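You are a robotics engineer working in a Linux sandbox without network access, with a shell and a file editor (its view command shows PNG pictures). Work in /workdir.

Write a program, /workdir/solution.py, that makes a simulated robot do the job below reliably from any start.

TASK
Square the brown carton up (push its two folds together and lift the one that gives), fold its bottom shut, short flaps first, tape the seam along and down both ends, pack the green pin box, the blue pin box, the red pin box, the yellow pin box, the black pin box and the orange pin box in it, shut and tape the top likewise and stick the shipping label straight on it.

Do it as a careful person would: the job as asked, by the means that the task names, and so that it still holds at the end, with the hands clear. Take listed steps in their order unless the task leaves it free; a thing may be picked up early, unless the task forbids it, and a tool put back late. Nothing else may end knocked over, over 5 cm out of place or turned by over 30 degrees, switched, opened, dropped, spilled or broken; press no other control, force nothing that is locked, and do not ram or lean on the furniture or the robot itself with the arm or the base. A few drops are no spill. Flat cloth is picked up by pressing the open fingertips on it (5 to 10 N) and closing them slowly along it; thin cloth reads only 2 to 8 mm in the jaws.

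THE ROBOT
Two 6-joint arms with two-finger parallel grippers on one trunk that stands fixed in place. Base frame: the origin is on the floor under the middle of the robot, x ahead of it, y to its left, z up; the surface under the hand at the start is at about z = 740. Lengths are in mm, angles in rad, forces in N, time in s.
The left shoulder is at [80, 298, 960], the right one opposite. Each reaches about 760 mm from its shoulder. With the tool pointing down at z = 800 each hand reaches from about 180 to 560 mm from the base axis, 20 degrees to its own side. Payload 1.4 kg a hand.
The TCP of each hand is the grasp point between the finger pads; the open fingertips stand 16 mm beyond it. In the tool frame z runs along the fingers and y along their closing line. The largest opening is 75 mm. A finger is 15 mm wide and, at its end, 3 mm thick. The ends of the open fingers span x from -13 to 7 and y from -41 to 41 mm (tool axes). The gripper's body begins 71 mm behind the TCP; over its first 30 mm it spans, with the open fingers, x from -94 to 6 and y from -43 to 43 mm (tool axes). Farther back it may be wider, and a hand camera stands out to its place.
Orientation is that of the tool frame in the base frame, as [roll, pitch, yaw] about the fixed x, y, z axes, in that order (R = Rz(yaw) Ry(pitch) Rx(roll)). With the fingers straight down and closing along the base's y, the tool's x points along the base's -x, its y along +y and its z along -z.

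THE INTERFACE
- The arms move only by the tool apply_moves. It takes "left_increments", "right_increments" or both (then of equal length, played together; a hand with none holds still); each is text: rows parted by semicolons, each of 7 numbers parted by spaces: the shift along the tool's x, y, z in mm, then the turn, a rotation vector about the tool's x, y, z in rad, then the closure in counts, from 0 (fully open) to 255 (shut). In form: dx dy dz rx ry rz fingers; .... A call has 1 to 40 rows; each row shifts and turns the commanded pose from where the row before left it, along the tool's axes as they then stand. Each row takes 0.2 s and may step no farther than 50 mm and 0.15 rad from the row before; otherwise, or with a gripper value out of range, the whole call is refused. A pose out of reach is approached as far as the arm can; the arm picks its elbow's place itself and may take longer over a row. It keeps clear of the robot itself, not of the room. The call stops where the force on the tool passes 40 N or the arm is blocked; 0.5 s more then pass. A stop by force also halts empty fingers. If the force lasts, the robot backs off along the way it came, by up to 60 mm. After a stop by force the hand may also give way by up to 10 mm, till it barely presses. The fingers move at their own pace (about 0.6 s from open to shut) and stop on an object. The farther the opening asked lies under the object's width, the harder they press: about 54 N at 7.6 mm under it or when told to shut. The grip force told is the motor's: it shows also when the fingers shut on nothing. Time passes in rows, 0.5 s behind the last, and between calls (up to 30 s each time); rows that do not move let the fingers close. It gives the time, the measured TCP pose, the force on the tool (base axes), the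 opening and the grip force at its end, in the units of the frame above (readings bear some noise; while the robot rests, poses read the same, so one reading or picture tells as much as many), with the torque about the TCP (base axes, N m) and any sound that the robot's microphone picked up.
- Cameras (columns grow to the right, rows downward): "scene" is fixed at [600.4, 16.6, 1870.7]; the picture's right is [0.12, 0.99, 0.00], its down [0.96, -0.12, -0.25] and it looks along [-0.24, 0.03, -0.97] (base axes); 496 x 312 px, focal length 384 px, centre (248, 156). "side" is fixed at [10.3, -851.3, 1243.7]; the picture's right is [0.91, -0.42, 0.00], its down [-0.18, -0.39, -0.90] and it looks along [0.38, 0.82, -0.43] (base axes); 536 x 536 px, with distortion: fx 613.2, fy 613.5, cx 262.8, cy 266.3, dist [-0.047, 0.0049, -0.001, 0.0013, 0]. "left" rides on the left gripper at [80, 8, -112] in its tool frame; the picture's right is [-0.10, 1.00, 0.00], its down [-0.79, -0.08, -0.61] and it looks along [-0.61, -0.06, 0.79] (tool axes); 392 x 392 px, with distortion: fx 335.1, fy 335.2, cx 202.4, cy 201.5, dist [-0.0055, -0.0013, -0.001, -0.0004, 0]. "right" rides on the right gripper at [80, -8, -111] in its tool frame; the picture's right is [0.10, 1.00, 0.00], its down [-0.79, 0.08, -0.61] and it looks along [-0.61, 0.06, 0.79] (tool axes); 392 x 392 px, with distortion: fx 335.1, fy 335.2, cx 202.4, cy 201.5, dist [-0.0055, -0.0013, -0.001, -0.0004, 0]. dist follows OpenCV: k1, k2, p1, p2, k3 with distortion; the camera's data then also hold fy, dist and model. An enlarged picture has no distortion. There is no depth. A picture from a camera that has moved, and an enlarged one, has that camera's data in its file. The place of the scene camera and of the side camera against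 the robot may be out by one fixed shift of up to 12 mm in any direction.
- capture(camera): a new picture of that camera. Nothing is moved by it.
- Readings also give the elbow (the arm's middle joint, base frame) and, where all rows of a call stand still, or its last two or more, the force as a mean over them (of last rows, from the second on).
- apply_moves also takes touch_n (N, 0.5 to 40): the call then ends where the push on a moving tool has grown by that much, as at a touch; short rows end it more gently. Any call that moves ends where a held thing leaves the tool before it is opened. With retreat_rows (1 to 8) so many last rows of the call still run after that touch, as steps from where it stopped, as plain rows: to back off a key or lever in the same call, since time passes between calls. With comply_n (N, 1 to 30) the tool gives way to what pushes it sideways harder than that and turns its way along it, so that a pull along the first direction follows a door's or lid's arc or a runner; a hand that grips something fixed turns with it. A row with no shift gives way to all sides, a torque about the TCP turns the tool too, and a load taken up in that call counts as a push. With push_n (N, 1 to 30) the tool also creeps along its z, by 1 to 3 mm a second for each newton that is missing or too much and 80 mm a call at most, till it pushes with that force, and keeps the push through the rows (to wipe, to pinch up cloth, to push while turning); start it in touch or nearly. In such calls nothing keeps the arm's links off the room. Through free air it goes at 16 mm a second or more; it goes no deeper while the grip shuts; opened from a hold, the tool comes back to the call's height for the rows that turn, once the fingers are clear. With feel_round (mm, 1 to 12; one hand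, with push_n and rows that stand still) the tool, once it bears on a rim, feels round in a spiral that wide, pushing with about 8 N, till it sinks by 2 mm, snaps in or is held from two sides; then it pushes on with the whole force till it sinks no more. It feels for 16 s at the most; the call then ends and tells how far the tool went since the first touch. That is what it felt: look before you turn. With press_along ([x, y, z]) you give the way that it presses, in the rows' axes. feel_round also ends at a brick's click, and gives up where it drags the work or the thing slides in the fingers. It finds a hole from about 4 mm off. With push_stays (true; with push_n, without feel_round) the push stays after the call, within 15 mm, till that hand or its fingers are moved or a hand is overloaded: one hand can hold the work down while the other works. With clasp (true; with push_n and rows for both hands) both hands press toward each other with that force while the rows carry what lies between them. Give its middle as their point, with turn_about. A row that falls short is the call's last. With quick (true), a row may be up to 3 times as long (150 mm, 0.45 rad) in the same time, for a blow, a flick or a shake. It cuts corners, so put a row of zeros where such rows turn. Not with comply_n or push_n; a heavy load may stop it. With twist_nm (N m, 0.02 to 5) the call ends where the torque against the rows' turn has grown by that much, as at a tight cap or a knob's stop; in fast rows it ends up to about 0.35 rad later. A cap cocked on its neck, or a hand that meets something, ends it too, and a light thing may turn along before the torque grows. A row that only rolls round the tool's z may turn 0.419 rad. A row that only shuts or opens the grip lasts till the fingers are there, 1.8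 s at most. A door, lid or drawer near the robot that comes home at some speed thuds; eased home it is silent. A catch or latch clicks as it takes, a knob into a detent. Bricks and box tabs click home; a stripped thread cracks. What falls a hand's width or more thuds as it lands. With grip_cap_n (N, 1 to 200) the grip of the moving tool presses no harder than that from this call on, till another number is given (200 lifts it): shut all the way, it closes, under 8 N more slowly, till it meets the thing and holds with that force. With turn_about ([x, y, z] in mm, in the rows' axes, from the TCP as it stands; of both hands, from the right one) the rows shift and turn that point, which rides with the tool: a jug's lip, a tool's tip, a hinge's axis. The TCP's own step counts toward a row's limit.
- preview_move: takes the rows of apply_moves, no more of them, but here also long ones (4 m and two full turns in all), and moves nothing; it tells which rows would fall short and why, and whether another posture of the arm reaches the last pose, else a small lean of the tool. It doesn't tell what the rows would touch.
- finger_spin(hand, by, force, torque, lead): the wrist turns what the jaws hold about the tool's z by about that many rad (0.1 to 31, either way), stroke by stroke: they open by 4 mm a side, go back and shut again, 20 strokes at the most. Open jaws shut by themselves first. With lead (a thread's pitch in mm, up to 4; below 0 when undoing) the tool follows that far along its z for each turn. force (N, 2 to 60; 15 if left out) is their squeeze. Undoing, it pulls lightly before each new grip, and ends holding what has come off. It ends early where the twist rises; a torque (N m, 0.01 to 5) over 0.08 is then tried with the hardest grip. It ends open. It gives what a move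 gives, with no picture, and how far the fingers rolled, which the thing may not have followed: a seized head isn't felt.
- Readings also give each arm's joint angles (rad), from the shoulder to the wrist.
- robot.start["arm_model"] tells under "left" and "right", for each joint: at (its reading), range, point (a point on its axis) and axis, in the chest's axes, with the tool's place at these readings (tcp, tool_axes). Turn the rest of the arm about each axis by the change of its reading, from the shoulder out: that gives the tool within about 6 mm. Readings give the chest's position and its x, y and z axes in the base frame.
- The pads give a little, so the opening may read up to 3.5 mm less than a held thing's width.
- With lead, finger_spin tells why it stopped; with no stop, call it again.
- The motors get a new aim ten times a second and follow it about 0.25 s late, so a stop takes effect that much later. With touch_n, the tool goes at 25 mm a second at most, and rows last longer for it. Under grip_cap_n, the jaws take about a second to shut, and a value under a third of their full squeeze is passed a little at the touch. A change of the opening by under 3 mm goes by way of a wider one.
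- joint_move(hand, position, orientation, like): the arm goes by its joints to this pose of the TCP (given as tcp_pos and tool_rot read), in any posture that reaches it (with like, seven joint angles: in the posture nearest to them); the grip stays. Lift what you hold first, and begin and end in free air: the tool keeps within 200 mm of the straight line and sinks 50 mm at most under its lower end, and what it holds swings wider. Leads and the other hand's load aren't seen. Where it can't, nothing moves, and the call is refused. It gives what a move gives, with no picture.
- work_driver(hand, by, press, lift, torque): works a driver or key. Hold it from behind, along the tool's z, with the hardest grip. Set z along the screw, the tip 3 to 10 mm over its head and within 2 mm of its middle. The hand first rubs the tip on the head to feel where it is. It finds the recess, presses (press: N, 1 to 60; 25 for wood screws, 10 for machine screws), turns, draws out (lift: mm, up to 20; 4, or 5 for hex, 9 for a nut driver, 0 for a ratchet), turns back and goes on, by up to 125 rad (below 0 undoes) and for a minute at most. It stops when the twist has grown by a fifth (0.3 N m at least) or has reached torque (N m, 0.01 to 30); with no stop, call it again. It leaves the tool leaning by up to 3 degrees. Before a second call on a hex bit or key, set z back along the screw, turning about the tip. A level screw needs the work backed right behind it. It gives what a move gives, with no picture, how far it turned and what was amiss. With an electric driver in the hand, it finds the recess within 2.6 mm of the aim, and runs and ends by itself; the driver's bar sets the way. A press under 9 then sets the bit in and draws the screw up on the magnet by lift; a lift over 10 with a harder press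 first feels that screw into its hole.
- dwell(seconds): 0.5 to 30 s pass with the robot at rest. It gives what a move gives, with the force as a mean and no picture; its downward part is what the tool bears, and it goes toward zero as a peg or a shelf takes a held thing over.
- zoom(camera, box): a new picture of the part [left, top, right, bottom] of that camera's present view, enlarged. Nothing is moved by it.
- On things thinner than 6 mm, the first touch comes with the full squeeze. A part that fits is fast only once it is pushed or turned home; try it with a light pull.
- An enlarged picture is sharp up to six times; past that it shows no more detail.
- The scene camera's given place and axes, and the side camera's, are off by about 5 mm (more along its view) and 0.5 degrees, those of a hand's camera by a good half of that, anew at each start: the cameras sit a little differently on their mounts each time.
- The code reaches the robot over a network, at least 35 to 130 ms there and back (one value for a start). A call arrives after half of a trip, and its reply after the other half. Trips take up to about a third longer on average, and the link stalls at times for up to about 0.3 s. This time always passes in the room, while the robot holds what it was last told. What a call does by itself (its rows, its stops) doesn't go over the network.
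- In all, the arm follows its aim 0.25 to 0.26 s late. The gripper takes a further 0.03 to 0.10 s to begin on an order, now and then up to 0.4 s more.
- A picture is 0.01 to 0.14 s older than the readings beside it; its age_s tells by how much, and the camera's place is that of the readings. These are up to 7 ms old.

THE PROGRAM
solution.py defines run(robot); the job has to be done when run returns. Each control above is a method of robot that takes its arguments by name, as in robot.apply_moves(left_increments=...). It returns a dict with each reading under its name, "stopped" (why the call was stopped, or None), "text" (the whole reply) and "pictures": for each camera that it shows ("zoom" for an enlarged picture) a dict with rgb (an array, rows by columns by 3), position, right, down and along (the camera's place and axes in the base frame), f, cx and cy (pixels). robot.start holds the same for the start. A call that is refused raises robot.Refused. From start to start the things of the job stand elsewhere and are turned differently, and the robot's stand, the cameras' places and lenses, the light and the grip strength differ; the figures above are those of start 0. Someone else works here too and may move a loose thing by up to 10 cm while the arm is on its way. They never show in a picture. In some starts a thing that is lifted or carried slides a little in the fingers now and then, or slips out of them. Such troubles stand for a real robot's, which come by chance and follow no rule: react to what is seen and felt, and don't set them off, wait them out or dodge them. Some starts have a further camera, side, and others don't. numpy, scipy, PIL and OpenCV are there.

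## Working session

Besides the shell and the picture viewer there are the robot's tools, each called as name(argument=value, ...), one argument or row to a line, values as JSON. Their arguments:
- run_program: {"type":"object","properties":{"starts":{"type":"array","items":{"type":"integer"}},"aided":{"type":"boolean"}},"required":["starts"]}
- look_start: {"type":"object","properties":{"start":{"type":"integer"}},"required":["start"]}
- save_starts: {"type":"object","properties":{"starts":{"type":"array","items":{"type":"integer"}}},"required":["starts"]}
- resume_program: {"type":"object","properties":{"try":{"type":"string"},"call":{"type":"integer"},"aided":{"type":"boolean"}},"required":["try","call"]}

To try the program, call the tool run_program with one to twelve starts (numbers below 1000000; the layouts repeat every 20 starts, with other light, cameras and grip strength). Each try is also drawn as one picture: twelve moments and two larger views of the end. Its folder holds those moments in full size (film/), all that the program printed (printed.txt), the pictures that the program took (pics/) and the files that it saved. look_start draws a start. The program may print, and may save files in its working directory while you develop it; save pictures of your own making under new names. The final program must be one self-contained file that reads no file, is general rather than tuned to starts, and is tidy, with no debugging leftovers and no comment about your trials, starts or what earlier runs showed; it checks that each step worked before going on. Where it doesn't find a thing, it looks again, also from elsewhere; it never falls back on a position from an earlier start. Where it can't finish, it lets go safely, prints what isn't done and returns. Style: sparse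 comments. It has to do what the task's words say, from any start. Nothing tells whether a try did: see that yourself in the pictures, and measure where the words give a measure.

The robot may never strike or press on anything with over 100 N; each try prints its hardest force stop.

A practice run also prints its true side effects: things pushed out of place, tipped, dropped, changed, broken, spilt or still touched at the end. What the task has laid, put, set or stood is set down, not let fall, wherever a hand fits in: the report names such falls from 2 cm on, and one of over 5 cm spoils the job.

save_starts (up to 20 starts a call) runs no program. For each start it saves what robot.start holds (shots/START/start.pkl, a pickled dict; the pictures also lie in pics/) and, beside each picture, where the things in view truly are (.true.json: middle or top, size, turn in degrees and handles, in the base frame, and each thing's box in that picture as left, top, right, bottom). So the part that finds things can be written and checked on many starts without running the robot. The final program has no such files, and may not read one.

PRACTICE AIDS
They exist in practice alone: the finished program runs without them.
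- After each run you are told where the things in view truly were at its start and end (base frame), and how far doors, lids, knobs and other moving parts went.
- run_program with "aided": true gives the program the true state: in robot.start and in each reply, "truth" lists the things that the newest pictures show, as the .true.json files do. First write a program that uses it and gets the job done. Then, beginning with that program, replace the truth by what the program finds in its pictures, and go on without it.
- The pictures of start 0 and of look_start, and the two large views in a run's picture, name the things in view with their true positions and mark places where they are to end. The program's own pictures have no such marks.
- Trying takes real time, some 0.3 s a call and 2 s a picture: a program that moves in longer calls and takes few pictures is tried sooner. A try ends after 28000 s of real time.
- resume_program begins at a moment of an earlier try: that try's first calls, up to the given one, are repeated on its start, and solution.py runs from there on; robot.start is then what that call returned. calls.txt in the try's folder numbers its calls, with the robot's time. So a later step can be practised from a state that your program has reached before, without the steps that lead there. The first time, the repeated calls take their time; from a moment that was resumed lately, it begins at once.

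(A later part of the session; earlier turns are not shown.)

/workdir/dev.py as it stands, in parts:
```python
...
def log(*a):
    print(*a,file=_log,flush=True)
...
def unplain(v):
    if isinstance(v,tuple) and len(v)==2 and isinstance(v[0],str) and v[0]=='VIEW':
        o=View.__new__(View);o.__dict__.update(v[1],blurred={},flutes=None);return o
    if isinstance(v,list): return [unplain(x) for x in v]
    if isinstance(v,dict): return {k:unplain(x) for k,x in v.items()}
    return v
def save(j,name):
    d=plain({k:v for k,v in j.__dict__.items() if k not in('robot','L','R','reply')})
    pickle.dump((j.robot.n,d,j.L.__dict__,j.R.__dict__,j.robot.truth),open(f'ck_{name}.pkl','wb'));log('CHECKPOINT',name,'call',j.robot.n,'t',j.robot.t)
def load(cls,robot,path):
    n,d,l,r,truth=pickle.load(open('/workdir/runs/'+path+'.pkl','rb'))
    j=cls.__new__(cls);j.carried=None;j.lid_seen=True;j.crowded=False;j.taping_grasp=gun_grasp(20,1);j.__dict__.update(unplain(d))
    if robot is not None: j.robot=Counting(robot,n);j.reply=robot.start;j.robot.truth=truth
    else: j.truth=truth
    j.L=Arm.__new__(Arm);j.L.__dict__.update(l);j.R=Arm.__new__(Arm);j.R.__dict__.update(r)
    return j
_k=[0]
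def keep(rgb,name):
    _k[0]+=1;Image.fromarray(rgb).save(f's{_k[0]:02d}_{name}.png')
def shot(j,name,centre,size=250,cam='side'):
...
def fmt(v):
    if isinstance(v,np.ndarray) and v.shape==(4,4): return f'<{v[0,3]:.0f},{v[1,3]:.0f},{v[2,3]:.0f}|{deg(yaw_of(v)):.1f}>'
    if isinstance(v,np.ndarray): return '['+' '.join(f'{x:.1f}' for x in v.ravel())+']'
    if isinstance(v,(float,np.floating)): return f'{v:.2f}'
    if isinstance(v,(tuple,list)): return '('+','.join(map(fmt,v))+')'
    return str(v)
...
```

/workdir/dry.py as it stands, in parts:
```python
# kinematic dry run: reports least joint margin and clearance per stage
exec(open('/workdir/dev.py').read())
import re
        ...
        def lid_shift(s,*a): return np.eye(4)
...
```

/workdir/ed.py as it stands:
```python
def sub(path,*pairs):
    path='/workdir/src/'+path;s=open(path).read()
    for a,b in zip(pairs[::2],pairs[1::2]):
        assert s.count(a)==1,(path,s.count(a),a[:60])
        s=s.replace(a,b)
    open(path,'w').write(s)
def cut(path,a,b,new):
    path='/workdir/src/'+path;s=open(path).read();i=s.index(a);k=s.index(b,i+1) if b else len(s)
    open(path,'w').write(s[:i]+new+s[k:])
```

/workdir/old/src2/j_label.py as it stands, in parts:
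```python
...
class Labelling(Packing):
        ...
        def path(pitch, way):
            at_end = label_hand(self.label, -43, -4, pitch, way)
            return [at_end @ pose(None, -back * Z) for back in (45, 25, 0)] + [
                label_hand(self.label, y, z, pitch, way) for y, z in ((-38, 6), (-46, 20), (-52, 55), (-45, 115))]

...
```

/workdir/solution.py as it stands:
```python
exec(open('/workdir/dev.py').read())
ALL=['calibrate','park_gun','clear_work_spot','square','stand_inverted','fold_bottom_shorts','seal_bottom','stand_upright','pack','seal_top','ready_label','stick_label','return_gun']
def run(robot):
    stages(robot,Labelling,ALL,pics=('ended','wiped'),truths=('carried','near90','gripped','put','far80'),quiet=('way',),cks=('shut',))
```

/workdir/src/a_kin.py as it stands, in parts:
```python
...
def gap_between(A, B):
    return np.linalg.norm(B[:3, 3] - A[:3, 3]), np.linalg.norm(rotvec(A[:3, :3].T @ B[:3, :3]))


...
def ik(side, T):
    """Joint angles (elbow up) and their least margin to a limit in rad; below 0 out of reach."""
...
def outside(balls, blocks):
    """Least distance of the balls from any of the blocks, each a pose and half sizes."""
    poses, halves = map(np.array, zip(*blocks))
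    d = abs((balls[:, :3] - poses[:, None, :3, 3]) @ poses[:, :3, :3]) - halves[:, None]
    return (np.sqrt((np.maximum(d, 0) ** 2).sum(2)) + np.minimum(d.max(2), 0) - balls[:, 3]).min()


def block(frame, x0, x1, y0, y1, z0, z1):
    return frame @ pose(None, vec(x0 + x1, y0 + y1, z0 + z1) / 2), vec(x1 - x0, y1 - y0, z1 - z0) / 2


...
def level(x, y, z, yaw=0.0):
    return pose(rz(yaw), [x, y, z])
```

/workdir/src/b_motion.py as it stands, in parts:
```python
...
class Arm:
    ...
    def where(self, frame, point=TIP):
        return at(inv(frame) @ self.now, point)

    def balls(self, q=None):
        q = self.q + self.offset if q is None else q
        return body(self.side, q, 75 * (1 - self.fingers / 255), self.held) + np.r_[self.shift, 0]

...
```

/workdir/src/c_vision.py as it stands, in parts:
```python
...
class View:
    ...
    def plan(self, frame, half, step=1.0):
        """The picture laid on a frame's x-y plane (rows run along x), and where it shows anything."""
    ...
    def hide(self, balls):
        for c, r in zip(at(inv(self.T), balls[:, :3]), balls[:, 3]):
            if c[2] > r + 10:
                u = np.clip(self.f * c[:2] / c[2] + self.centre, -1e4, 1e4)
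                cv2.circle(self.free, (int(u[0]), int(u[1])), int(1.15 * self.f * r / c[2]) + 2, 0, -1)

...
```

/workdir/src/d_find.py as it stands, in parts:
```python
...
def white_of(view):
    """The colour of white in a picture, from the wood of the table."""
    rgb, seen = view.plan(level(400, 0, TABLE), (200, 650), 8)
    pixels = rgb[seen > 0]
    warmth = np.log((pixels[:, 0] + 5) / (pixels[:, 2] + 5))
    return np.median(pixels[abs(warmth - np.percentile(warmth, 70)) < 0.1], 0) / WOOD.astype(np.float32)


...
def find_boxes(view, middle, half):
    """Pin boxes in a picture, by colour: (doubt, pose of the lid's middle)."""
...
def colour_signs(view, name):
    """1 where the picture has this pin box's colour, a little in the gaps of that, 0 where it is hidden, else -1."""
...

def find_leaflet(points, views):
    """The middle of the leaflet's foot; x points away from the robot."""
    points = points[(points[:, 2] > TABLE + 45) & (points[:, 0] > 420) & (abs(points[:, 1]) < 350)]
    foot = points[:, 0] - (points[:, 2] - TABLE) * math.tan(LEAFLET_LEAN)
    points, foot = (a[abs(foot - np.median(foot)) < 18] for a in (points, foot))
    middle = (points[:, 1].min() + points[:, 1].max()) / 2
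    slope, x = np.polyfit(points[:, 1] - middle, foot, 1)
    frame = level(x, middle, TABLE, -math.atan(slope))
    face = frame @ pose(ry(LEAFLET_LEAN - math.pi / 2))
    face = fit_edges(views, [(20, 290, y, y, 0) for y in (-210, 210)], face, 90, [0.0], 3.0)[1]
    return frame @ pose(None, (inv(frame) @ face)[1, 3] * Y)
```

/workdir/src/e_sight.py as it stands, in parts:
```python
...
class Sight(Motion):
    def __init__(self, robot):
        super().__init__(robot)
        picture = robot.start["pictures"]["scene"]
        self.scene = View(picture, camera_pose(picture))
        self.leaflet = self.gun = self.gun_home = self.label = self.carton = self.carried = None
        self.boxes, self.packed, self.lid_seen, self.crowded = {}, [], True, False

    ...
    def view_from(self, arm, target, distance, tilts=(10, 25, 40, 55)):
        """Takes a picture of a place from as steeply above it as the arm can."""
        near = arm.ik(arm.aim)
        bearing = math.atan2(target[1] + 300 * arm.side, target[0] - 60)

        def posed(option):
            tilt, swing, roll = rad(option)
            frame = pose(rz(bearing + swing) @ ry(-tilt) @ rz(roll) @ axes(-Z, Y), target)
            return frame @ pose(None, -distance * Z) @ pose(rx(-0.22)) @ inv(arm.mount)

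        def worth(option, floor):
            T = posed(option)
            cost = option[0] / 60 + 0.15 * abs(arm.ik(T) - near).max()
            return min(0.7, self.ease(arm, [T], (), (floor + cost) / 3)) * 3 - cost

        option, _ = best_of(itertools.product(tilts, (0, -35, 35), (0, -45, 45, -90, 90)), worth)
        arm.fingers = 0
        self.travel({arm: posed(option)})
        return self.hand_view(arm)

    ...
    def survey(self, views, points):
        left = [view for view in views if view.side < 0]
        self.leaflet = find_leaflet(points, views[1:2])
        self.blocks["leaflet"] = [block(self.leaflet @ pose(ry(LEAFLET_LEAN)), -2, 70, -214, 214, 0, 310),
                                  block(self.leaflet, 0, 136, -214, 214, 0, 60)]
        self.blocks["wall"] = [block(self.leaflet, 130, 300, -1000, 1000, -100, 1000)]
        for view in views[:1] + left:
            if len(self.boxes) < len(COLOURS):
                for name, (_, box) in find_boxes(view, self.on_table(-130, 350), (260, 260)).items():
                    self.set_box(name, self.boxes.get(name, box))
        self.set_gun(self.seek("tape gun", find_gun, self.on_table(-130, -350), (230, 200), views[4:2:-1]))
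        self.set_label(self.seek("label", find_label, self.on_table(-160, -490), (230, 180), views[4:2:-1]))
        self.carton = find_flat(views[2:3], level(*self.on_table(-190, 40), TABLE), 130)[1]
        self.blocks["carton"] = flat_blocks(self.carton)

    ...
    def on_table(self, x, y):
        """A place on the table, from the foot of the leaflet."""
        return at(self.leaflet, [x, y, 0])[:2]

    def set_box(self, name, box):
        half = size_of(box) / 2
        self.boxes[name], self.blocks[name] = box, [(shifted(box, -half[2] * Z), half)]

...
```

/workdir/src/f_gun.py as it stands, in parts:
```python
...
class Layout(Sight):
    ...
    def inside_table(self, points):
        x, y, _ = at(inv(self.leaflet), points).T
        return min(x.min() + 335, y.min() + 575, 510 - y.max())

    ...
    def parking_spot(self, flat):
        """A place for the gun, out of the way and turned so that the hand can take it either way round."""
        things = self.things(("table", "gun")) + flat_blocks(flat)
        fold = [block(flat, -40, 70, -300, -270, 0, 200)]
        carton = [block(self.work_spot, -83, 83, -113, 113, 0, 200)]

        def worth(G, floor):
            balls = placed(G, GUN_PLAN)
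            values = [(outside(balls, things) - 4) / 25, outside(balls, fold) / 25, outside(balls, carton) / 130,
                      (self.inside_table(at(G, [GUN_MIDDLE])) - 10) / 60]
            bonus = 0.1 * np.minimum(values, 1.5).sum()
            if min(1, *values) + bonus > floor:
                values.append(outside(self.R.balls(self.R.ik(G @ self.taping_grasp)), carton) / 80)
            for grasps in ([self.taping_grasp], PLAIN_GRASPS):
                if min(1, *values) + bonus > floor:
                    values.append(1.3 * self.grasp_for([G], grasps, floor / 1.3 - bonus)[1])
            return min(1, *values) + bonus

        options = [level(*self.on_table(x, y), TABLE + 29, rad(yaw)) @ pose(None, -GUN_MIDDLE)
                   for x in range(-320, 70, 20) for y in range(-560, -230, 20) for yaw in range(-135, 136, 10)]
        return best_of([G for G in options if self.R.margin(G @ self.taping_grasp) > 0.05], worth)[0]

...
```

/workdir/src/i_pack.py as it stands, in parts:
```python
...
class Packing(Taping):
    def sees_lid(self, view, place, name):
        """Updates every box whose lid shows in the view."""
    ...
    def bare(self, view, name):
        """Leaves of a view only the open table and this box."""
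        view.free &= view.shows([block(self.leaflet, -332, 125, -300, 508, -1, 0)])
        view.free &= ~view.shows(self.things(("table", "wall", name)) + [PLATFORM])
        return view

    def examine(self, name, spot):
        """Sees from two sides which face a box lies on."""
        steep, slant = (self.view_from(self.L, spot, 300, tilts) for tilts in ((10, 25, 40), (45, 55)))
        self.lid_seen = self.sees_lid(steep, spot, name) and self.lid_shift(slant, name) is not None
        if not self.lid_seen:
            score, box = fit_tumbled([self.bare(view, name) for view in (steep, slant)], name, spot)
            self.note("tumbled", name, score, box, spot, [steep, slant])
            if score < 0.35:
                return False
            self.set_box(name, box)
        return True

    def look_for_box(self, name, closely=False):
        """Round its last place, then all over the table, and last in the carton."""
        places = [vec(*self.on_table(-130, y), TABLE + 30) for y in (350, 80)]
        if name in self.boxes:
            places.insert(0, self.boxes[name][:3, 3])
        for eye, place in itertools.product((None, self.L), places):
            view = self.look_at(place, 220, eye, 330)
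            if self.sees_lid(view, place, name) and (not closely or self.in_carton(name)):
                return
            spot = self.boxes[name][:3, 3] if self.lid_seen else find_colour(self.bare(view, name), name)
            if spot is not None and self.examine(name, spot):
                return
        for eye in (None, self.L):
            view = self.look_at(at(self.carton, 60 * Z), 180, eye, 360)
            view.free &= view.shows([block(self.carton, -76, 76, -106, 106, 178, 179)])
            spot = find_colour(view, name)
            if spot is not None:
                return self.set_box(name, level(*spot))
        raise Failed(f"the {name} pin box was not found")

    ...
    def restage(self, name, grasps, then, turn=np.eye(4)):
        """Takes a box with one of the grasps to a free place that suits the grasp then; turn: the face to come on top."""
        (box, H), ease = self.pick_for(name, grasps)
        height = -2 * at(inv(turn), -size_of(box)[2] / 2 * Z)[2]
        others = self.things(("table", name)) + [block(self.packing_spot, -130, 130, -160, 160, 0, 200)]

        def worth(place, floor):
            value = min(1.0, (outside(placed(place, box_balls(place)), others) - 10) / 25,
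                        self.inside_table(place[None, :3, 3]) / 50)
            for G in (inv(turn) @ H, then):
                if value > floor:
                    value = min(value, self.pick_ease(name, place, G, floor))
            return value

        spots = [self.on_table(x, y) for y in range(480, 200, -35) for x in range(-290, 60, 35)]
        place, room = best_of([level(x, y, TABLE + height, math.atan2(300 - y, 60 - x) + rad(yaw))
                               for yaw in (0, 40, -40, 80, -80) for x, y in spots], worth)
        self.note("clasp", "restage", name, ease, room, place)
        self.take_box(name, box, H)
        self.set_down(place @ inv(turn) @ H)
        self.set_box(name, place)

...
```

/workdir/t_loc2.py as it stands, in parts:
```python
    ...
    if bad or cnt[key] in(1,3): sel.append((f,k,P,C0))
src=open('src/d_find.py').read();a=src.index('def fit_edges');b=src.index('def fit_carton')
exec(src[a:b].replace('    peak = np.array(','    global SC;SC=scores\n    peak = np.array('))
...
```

View /workdir/tmp/m.png

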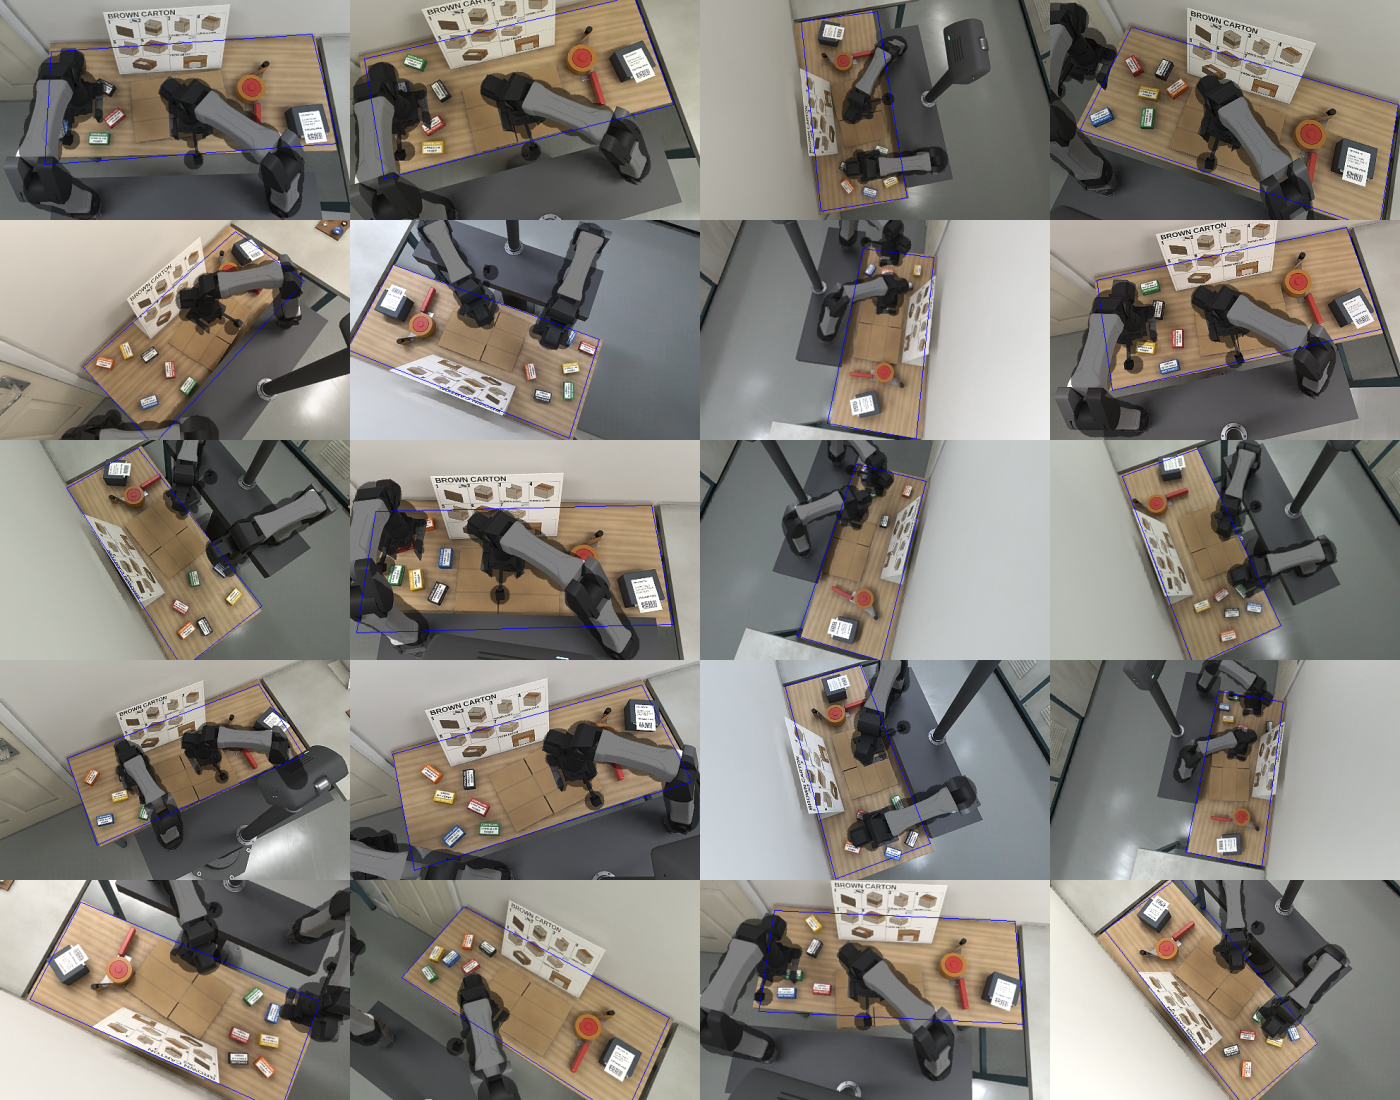

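```bash
cd /workdir; cp -r src bak/src_1150; cat > tmp/e.py <<'E'
import sys;sys.path.insert(0,'.')
from ed import *
sub('d_find.py','''def find_leaflet(''','''def find_table(view, leaflet):
    """The leaflet's frame, shifted to the middle of the table's length."""
    rgb, seen = view.plan(leaflet @ level(-120, 0, 0), (200, 800), 5)
    rgb = rgb / white_of(view) + 0.02
    wood = np.where(abs(np.log(rgb[..., 0] / rgb[..., 2]) - 0.47) < 0.25, 1, -1) * seen
    return leaflet @ level(0, 5 * np.convolve(wood.sum(0), np.ones(229), "same").argmax() - 800, 0)


def find_leaflet(''')
sub('e_sight.py','''        self.leaflet = self.gun =''','''        self.scene.hide(np.vstack([self.L.balls(), self.R.balls()]))
        self.leaflet = self.table = self.gun =''',
'''        self.blocks["leaflet"] = [block(self.leaflet @''','''        self.table = find_table(self.scene, self.leaflet)
        self.blocks["leaflet"] = [block(self.leaflet @''',
'on_table(-130, 350)','on_table(-130, 390)','on_table(-130, -350)','on_table(-130, -310)','on_table(-160, -490)','on_table(-160, -450)','on_table(-190, 40)','on_table(-190, 80)',
'''        """A place on the table, from the foot of the leaflet."""
        return at(self.leaflet, [x''','''        return at(self.table, [x''')
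sub('f_gun.py','at(inv(self.leaflet), points)','at(inv(self.table), points)','y.min() + 575, 510 - y.max()','y.min() + 535, 550 - y.max()','range(-560, -230, 20)','range(-520, -190, 20)')
sub('i_pack.py','block(self.leaflet, -332, 125, -300, 508, -1, 0)','block(self.table, -332, 125, -260, 548, -1, 0)','for y in (350, 80)','for y in (390, 120)','range(480, 200, -35)','range(520, 240, -35)')
E
python3 tmp/e.py; grep -n "self.leaflet" src/*.py
cat > tmp/e2.py <<'E'
exec(open('dev.py').read())
import glob
fs=sorted(glob.glob('runs/0[56]*/ck_calibrate.pkl'))
for k in range(20):
    out=[]
    for f in [f for f in fs if int(f.split('start')[1].split('/')[0])%20==k][-4:]:
        j=load(Labelling,None,f[5:-4])
        out.append(int((inv(j.leaflet)@j.table)[1,3]))
    d=pickle.load(open(f'tmp/lay{k}.pkl','rb'));d['leaflet']=j.leaflet;d['table']=j.table;d['blocks']['leaflet']=j.blocks['leaflet'];pickle.dump(d,open(f'tmp/lay{k}.pkl','wb'))
    print(k,out)
E
python3 - <<'E'
s=open('/workdir/dev.py').read()
s=s.replace("j.R=Arm.__new__(Arm);j.R.__dict__.update(r)\n","j.R=Arm.__new__(Arm);j.R.__dict__.update(r)\n    if 'table' not in d:\n        for a in (j.L,j.R): j.scene.hide(a.balls(a.home))\n        j.table=find_table(j.scene,j.leaflet)\n")
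open('/workdir/dev.py','w').write(s)
E
python3 tmp/e2.py; sed -n '/CHECKPOINT stand_upright/,$p' runs/062_start62/log.txt | cut -c1-250 | head -40; ls runs/062_start62 | tr '\n' ' '
```

```text
src/e_sight.py:26:        self.leaflet = self.table = self.gun = self.gun_home = self.label = self.carton = self.carried = None
src/e_sight.py:97:        self.leaflet = find_leaflet(points, views[1:2])
src/e_sight.py:98:        self.table = find_table(self.scene, self.leaflet)
src/e_sight.py:99:        self.blocks["leaflet"] = [block(self.leaflet @ pose(ry(LEAFLET_LEAN)), -2, 70, -214, 214, 0, 310),
src/e_sight.py:100:                                  block(self.leaflet, 0, 136, -214, 214, 0, 60)]
src/e_sight.py:101:        self.blocks["wall"] = [block(self.leaflet, 130, 300, -1000, 1000, -100, 1000)]
src/f_gun.py:51:        foot = self.leaflet[0, 3]
0 [-50, -50, -50, -50]
1 [-20, -25, -15, -19]
2 [-55, -55, -55, -54]
3 [-40, -50, -40]
4 [-50, -49, -44, -45]
5 [-45, -40]
6 [-30, -24, -25]
7 [-20, -20, -25, -20]
8 [-29, -30]
9 [-29, -29, -35, -35]
10 [-74, -74, -74, -70]
11 [-35, -39]
12 [-60, -59]
13 [-145, -145, -140]
14 [-54]
15 [-49, -50, -50, -49]
16 [-20, -20, -25, -25]
17 [-40, -39, -40, -39]
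18 [-25]
19 [-29, -30]
CHECKPOINT stand_upright call 300 t 555.5
556s #301 locate 0 (0.49) 0.00 <324,-40,740|0.8> from <324,-40,740|0.6> C[408, -39, 790] yaw-89 tilt90 gun[174, -515, 769] yaw-6 tilt0
556s #301 clasp (81.50,0,35) 1.00 
568s #307 drawing 2.40 
580s #314 locate 0 (0.41) 0.00 <336,-45,740|38.0> from <330,-45,740|38.1> C[401, 5, 790] yaw-52 tilt90 gun[174, -515, 769] yaw-6 tilt0
580s #315 clasp restage green 1.00 0.60 <246,478,770|-176.2> 
587s #319 boxseen -0.04 <11,5,0|-8.0> 
587s #321 failed the green pin box is not where it was C[401, 5, 790] yaw-52 tilt90 gun[174, -515, 769] yaw-6 tilt0 leftW=88 box[247, 138, 755]t0 box[357, 433, 755]t0 box[356, 272, 755]t0 box[234, 397, 755]t0 box[459, 280, 755]t0 box[470, 378, 755]t0
602s #330 boxseen 0.19 <5,2,0|-0.1> 
602s #330 tumbled green 0.21 <242,140,770|-28.6> [243.3 140.9 770.0] box[247, 138, 755]t0y-29
616s #336 boxseen 0.37 <7,2,0|-0.6> 
616s #336 tumbled green 0.23 <242,140,770|-28.4> [268.6 137.6 770.0] box[247, 138, 755]t0y-29
628s #342 boxseen 0.20 <5,2,0|1.6> 
628s #342 tumbled green 0.21 <242,140,770|151.8> [243.2 140.9 770.0] box[247, 138, 755]t0y-29
637s #348 boxseen 0.19 <6,1,0|0.4> 
637s #348 tumbled green 0.21 <242,140,770|151.6> [241.0 139.3 770.0] box[247, 138, 755]t0y-29
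652s #356 boxseen 0.19 <5,1,0|0.1> 
652s #356 tumbled green 0.21 <243,139,770|-28.9> [242.8 141.5 770.0] box[247, 138, 755]t0y-29
667s #362 failed the green pin box was not found C[401, 5, 790] yaw-52 tilt90 backW=92 leftW=88 box[247, 138, 755]t0 box[357, 433, 755]t0 box[356, 272, 755]t0 box[234, 397, 755]t0 box[459, 280, 755]t0 box[470, 378, 755]t0
684s #370 boxseen 0.20 <3,4,0|0.9> 
684s #370 tumbled green 0.21 <241,139,770|-28.6> [243.3 140.8 770.0] box[247, 138, 755]t0y-29
698s #376 boxseen 0.37 <6,2,0|-0.3> 
698s #376 tumbled green 0.22 <242,140,770|151.7> [268.6 137.6 770.0] box[247, 138, 755]t0y-29
709s #382 boxseen 0.21 <5,2,0|0.5> 
709s #382 tumbled green 0.21 <242,140,770|151.6> [243.2 140.9 770.0] box[247, 138, 755]t0y-29
718s #388 boxseen 0.19 <2,0,0|1.4> 
718s #388 tumbled green 0.21 <243,139,770|151.4> [241.2 139.8 770.0] box[247, 138, 755]t0y-29
732s #396 boxseen 0.19 <4,1,0|1.7> 
732s #396 tumbled green 0.21 <243,139,770|151.5> [242.9 140.9 770.0] box[247, 138, 755]t0y-29
747s #402 failed the green pin box was not found C[401, 5, 790] yaw-52 tilt90 backW=92 leftW=88 box[247, 138, 755]t0 box[357, 433, 755]t0 box[356, 272, 755]t0 box[234, 397, 755]t0 box[459, 280, 755]t0 box[470, 378, 755]t0
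763s #410 boxseen 0.20 <6,2,0|-1.7> 
763s #410 tumbled green 0.21 <242,140,770|-28.9> [243.3 140.9 770.0] box[247, 138, 755]t0y-29
776s #416 boxseen 0.37 <5,1,0|0.2> 
776s #416 tumbled green 0.23 <242,140,770|151.9> [268.6 137.6 770.0] box[247, 138, 755]t0y-29
788s #422 boxseen 0.21 <5,2,0|-1.5> 
788s #422 tumbled green 0.21 <242,140,770|151.5> [243.3 140.9 770.0] box[247, 138, 755]t0y-29
796s #428 boxseen 0.19 <1,-0,0|3.4> 
796s #428 tumbled green 0.21 <242,140,770|-28.9> [241.7 140.0 770.0] box[247, 138, 755]t0y-29
810s #436 boxseen 0.21 <4,2,0|0.2> 
810s #436 tumbled green 0.21 <242,140,770|-28.1> [242.4 140.5 770.0] box[247, 138, 755]t0y-29
calls.txt ck_calibrate.pkl ck_clear_work_spot.pkl ck_fold_bottom_shorts.pkl ck_park_gun.pkl ck_seal_bottom.pkl ck_shut182.pkl ck_square.pkl ck_stand_inverted.pkl ck_stand_upright.pkl film.png h_above_189.pkl h_above_38.pkl h_above_50.pkl h_boxseen_319.pkl h_boxseen_330.pkl h_boxseen_336.pkl h_boxseen_342.pkl h_boxseen_348.pkl h_boxseen_356.pkl h_boxseen_370.pkl h_boxseen_376.pkl h_boxseen_382.pkl h_boxseen_388.pkl h_boxseen_396.pkl h_boxseen_410.pkl h_boxseen_416.pkl h_boxseen_422.pkl h_boxseen_428.pkl h_boxseen_436.pkl h_boxseen_450.pkl h_boxseen_456.pkl h_boxseen_462.pkl h_boxseen_468.pkl h_boxseen_476.pkl h_boxseen_490.pkl h_boxseen_496.pkl h_boxseen_502.pkl h_boxseen_508.pkl h_boxseen_516.pkl h_boxseen_530.pkl h_boxseen_536.pkl h_boxseen_542.pkl h_boxseen_548.pkl h_boxseen_556.pkl log.txt printed.txt s01_locate.png s02_locate.png s03_locate.png s04_ended_side.png s05_failed_side.png s06_failed.png s07_failed_side.png s08_failed.png s09_failed_side.png s10_failed.png s11_failed_side.png s12_failed.png s13_failed_side.png s14_failed.png s15_failed_side.png s16_failed.png s17_failed_side.png s18_failed.png s19_failed_side.png s20_failed.png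 solution.py t_330.pkl t_336.pkl t_342.pkl t_348.pkl t_356.pkl t_370.pkl t_376.pkl t_382.pkl t_388.pkl t_396.pkl t_410.pkl t_416.pkl t_422.pkl t_428.pkl t_436.pkl t_450.pkl t_456.pkl t_462.pkl t_468.pkl t_476.pkl t_490.pkl t_496.pkl t_502.pkl t_508.pkl t_516.pkl t_530.pkl t_536.pkl t_542.pkl t_548.pkl t_556.pkl v_109.pkl v_110.pkl v_127.pkl v_138.pkl v_150.pkl v_151.pkl v_164.pkl v_184.pkl v_253.pkl v_266.pkl v_282.pkl v_300.pkl v_301.pkl v_314.pkl 
```

```bash
cd /workdir; cat > tmp/e2.py <<'E'
exec(open('dev.py').read())
rows=[]
for n in (330,336):
    vs,name,spot,T=pickle.load(open(f'runs/062_start62/t_{n}.pkl','rb'));vs=unplain(vs)
    r=[]
    for v in vs:
        s=colour_signs(v,name)
        r+=[v.rgb,np.dstack([np.uint8((s+1)*127)]*3)]
        print(n,v.T[:3,3],white_of(v),{k:(fmt(a),fmt(b)) for k,(a,b) in find_boxes(v,spot,(200,200)).items()})
    rows.append(np.hstack(r))
Image.fromarray(np.vstack(rows)).save('tmp/m.png')
E
python3 tmp/e2.py
```

```text
330 [ 205.   176.7 1064.5] [165.8 165.4 164.9] {'green': ('-0.23', '<243,140,770|-28.6>')}
330 [ 34.8 164.6 982. ] [194.1 195.  193.5] {}
336 [ 226.9  173.9 1066. ] [169.8 169.3 169.5] {'green': ('-0.23', '<242,140,770|-28.6>')}
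336 [ 59.9 148.1 983.4] [201.5 202.5 202. ] {}
```

View /workdir/tmp/m.png

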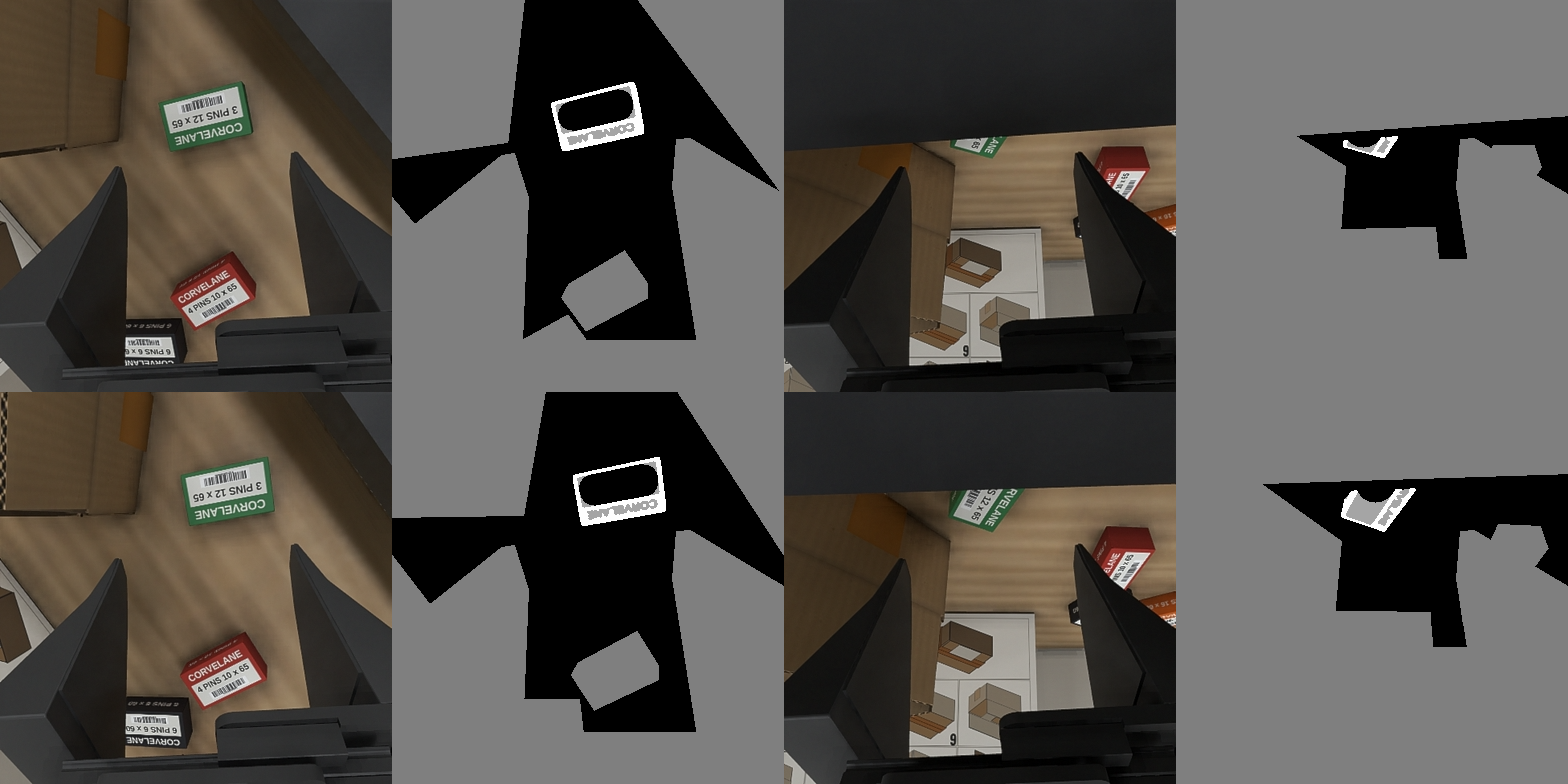

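```bash
cd /workdir; grep -n "def outside" -A14 src/a_kin.py; grep -n "view_from\|look_at" src/*.py | cut -c1-190; cat > tmp/e.py <<'E'
import sys;sys.path.insert(0,'.')
from ed import *
sub('e_sight.py','''target[0] - 60)

        def posed''','''target[0] - 60)
        screens = [PLATFORM] + [b for b in self.blocks.get("carton", []) if outside(np.r_[target, 10][None], [b]) > 0]

        def posed''','''            cost = option[0] / 60 + 0.15 * abs(arm.ik(T) - near).max()
''','''            sight = np.linspace(np.r_[(T @ arm.mount)[:3, 3], 0], np.r_[target, 35], 12)[:-1]
            cost = option[0] / 60 + 0.15 * abs(arm.ik(T) - near).max() - min(0, outside(sight, screens)) / 20
''','(0, -35, 35), (0, -45','(0, -35, 35, -70, 70), (0, -45')
sub('i_pack.py','''        self.lid_seen = self.sees_lid(steep, spot, name) and self.lid_shift(slant, name) is not None
        if not self.lid_seen:
''','''        if not self.sees_lid(steep, spot, name) or self.lid_shift(slant, name) is None:
''','''            if score < 0.35:
                return False
            self.set_box(name, box)
        return True''','''            self.lid_seen = self.lid_seen and gap_between(box, self.boxes[name])[0] < 6
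            if not self.lid_seen and score > 0.35:
                self.set_box(name, box)
                return True
        return self.lid_seen''')
E
python3 tmp/e.py; cat dry.py | head -70
```

```text
169:def outside(balls, blocks):
170-    """Least distance of the balls from any of the blocks, each a pose and half sizes."""
171-    poses, halves = map(np.array, zip(*blocks))
172-    d = abs((balls[:, :3] - poses[:, None, :3, 3]) @ poses[:, :3, :3]) - halves[:, None]
173-    return (np.sqrt((np.maximum(d, 0) ** 2).sum(2)) + np.minimum(d.max(2), 0) - balls[:, 3]).min()
174-
175-
176-def block(frame, x0, x1, y0, y1, z0, z1):
177-    return frame @ pose(None, vec(x0 + x1, y0 + y1, z0 + z1) / 2), vec(x1 - x0, y1 - y0, z1 - z0) / 2
178-
179-
180-def placed(T, balls):
181-    return np.c_[at(T, balls[:, :3]), balls[:, 3]]
182-
183-
src/e_sight.py:54:    def view_from(self, arm, target, distance, tilts=(10, 25, 40, 55)):
src/e_sight.py:114:        for view in itertools.chain(views, (self.view_from(self.R, vec(*place), 340) for place in places)):
src/g_carton.py:58:            view = self.view_from(eye, middle, 330) if eye else self.scene_view(middle, 235 + 2.5 * turn)
src/i_pack.py:54:        steep, slant = (self.view_from(self.L, spot, 300, tilts) for tilts in ((10, 25, 40), (45, 55)))
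src/i_pack.py:70:            view = self.look_at(place, 220, eye, 330)
src/i_pack.py:77:            view = self.look_at(at(self.carton, 60 * Z), 180, eye, 360)
src/i_pack.py:84:    def look_at(self, place, reach, eye, distance):
src/i_pack.py:86:            return self.view_from(eye, place, distance)
# kinematic dry run: reports least joint margin and clearance per stage
exec(open('/workdir/dev.py').read())
import re
def dry(cls):
    class Dry(cls):
        def play(s,plans,**k):
            f=sys._getframe()
            while f.f_code.co_name in('play','move','travel','hold','grip','park','roll','succeeds'): f=f.f_back
            s.tag=f'{f.f_code.co_name}:{f.f_lineno}'
            for i in range(len(next(iter(plans.values())))):
                for a,p in plans.items():
                    a.cmd=p[i];q,m=ik(a.side,p[i]);bc=a.balls(q);s.rec(a.name[0]+':own',a.own_room(q)-3);s.rec(a.name[0]+':cmast',outside(bc[4:],[MAST])+8,'/%d'%(4+np.argmin([outside(b[None],[MAST]) for b in bc[4:]])) if outside(bc[4:],[MAST])<0 else '');a.q=q-a.give(q-a.give(q));a.read=fk(a.side,a.q);s.rec('m'+a.name[0],m,'/j%d'%(np.minimum(q-Q_LOW,Q_HIGH-q).argmin()+1) if m>min(np.minimum(q-Q_LOW,Q_HIGH-q))-1e-6 else '/far')
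                s.rows+=1
                if s.rows%2==0:
                    A,B=s.L.balls(),s.R.balls();D=np.linalg.norm(A[:,None,:3]-B[:,:3],axis=2)-A[:,3:]-B[:,3];s.rec('arms',D.min(),'/%d,%d'%np.unravel_index(D.argmin(),D.shape))
                    for a in plans:
                        b=a.balls()
                        for n,bs in {**s.blocks}.items():
                            bb=b[4:] if n not in('carton','table','gun')+tuple(COLOURS) else np.vstack([b[4:19],b[20:22],b[[24,27]]])
                            s.rec(a.name[0]+':'+n,outside(bb,bs))
            s.rows+=3
            for a in plans: a.gap=75*(1-a.fingers/255)
        def rec(s,k,v,x=''):
            if v<s.least.get(k,(1e9,))[0]: s.least[k]=(v,s.tag+x)
        def note(s,tag,*a,**k):
            if tag in('clasped','drawing'): s.blocks.pop('carton',0)
            if tag in s.show: s.out.append(f'{tag}'+re.sub(r'np.float64|(?<=\.\d\d)\d+| ','',str(a)))
        def settle(s,*a,**k): s.rows+=4
        def holds(s,*a): return True
        def gave_way(s,*a): return True
        def locate(s,*e,busy=None,least=0): s.skew=rad(15) if s.stagename=="stand_inverted" else 0;s.set_carton(s.carton,e[0]);s.park(*[a for a in(s.L,s.R) if a is not busy]);return e[0]
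        def clasping(s,*a): return True
        def lies_at(s,*a): return True
        def hand_view(s,*a): return s.scene
        def scene_view(s,*a): return s.scene
        def look_for_box(s,n,c=0):
            s.park(s.L)
            if n not in s.boxes: s.set_box(n,level(*s.on_table(-60,480),770))
        def look_for_flat(s,r): s.park(s.L,s.R);s.blocks['carton']=flat_blocks(s.carton)
        def lid_shift(s,*a): return np.eye(4)
        def look_for_gun(s): s.park(s.R)
        def stage(s,name,*a):
            s.stagename=name;s.least={};s.tag='';s.out=[];s.rows=0;t0=time.time()
            try: getattr(s,name)(*a)
            except Failed as e: print('gave up',name,e);s.withdraw(s.R,s.L)
            bad=[f'{k}={v:.2f}@{t}' if k in('ml','mr') else f'{k}={v:.0f}@{t}' for k,(v,t) in s.least.items() if v<{'ml':.06,'mr':.06,'arms':35}.get(k,3) and not(name in('fold_bottom_shorts','seal_bottom','seal_top','pack') and k.endswith(':carton'))]
            if bad or s.out: print('  ',name,f'{s.rows/5:.0f}s cpu{time.time()-t0:.0f}',*bad,*s.out)
    return Dry
def start(cls,k,show=()):
    j=lay(dry(cls),k);j.show=show;j.packed=[];j.lid_seen=True;j.crowded=False;j.carried=None;j.reply={"text":""}
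    for a in(j.L,j.R): a.q=PARK.copy();a.cmd=a.read=a.last=fk(a.side,PARK);a.lost=False
    return j
gun_stays=lambda *a:True
find_boxes=lambda *a:{}
fit_edges=lambda v,e,f,*a:(1,f)
_need=need
CHAOS=[0];_rng=np.random.default_rng(1)
def need(c,t):
    if _rng.random()<CHAOS[0]*(1 if t else .08): raise Failed('chaos '+str(t))
find_label=lambda *a:None
```

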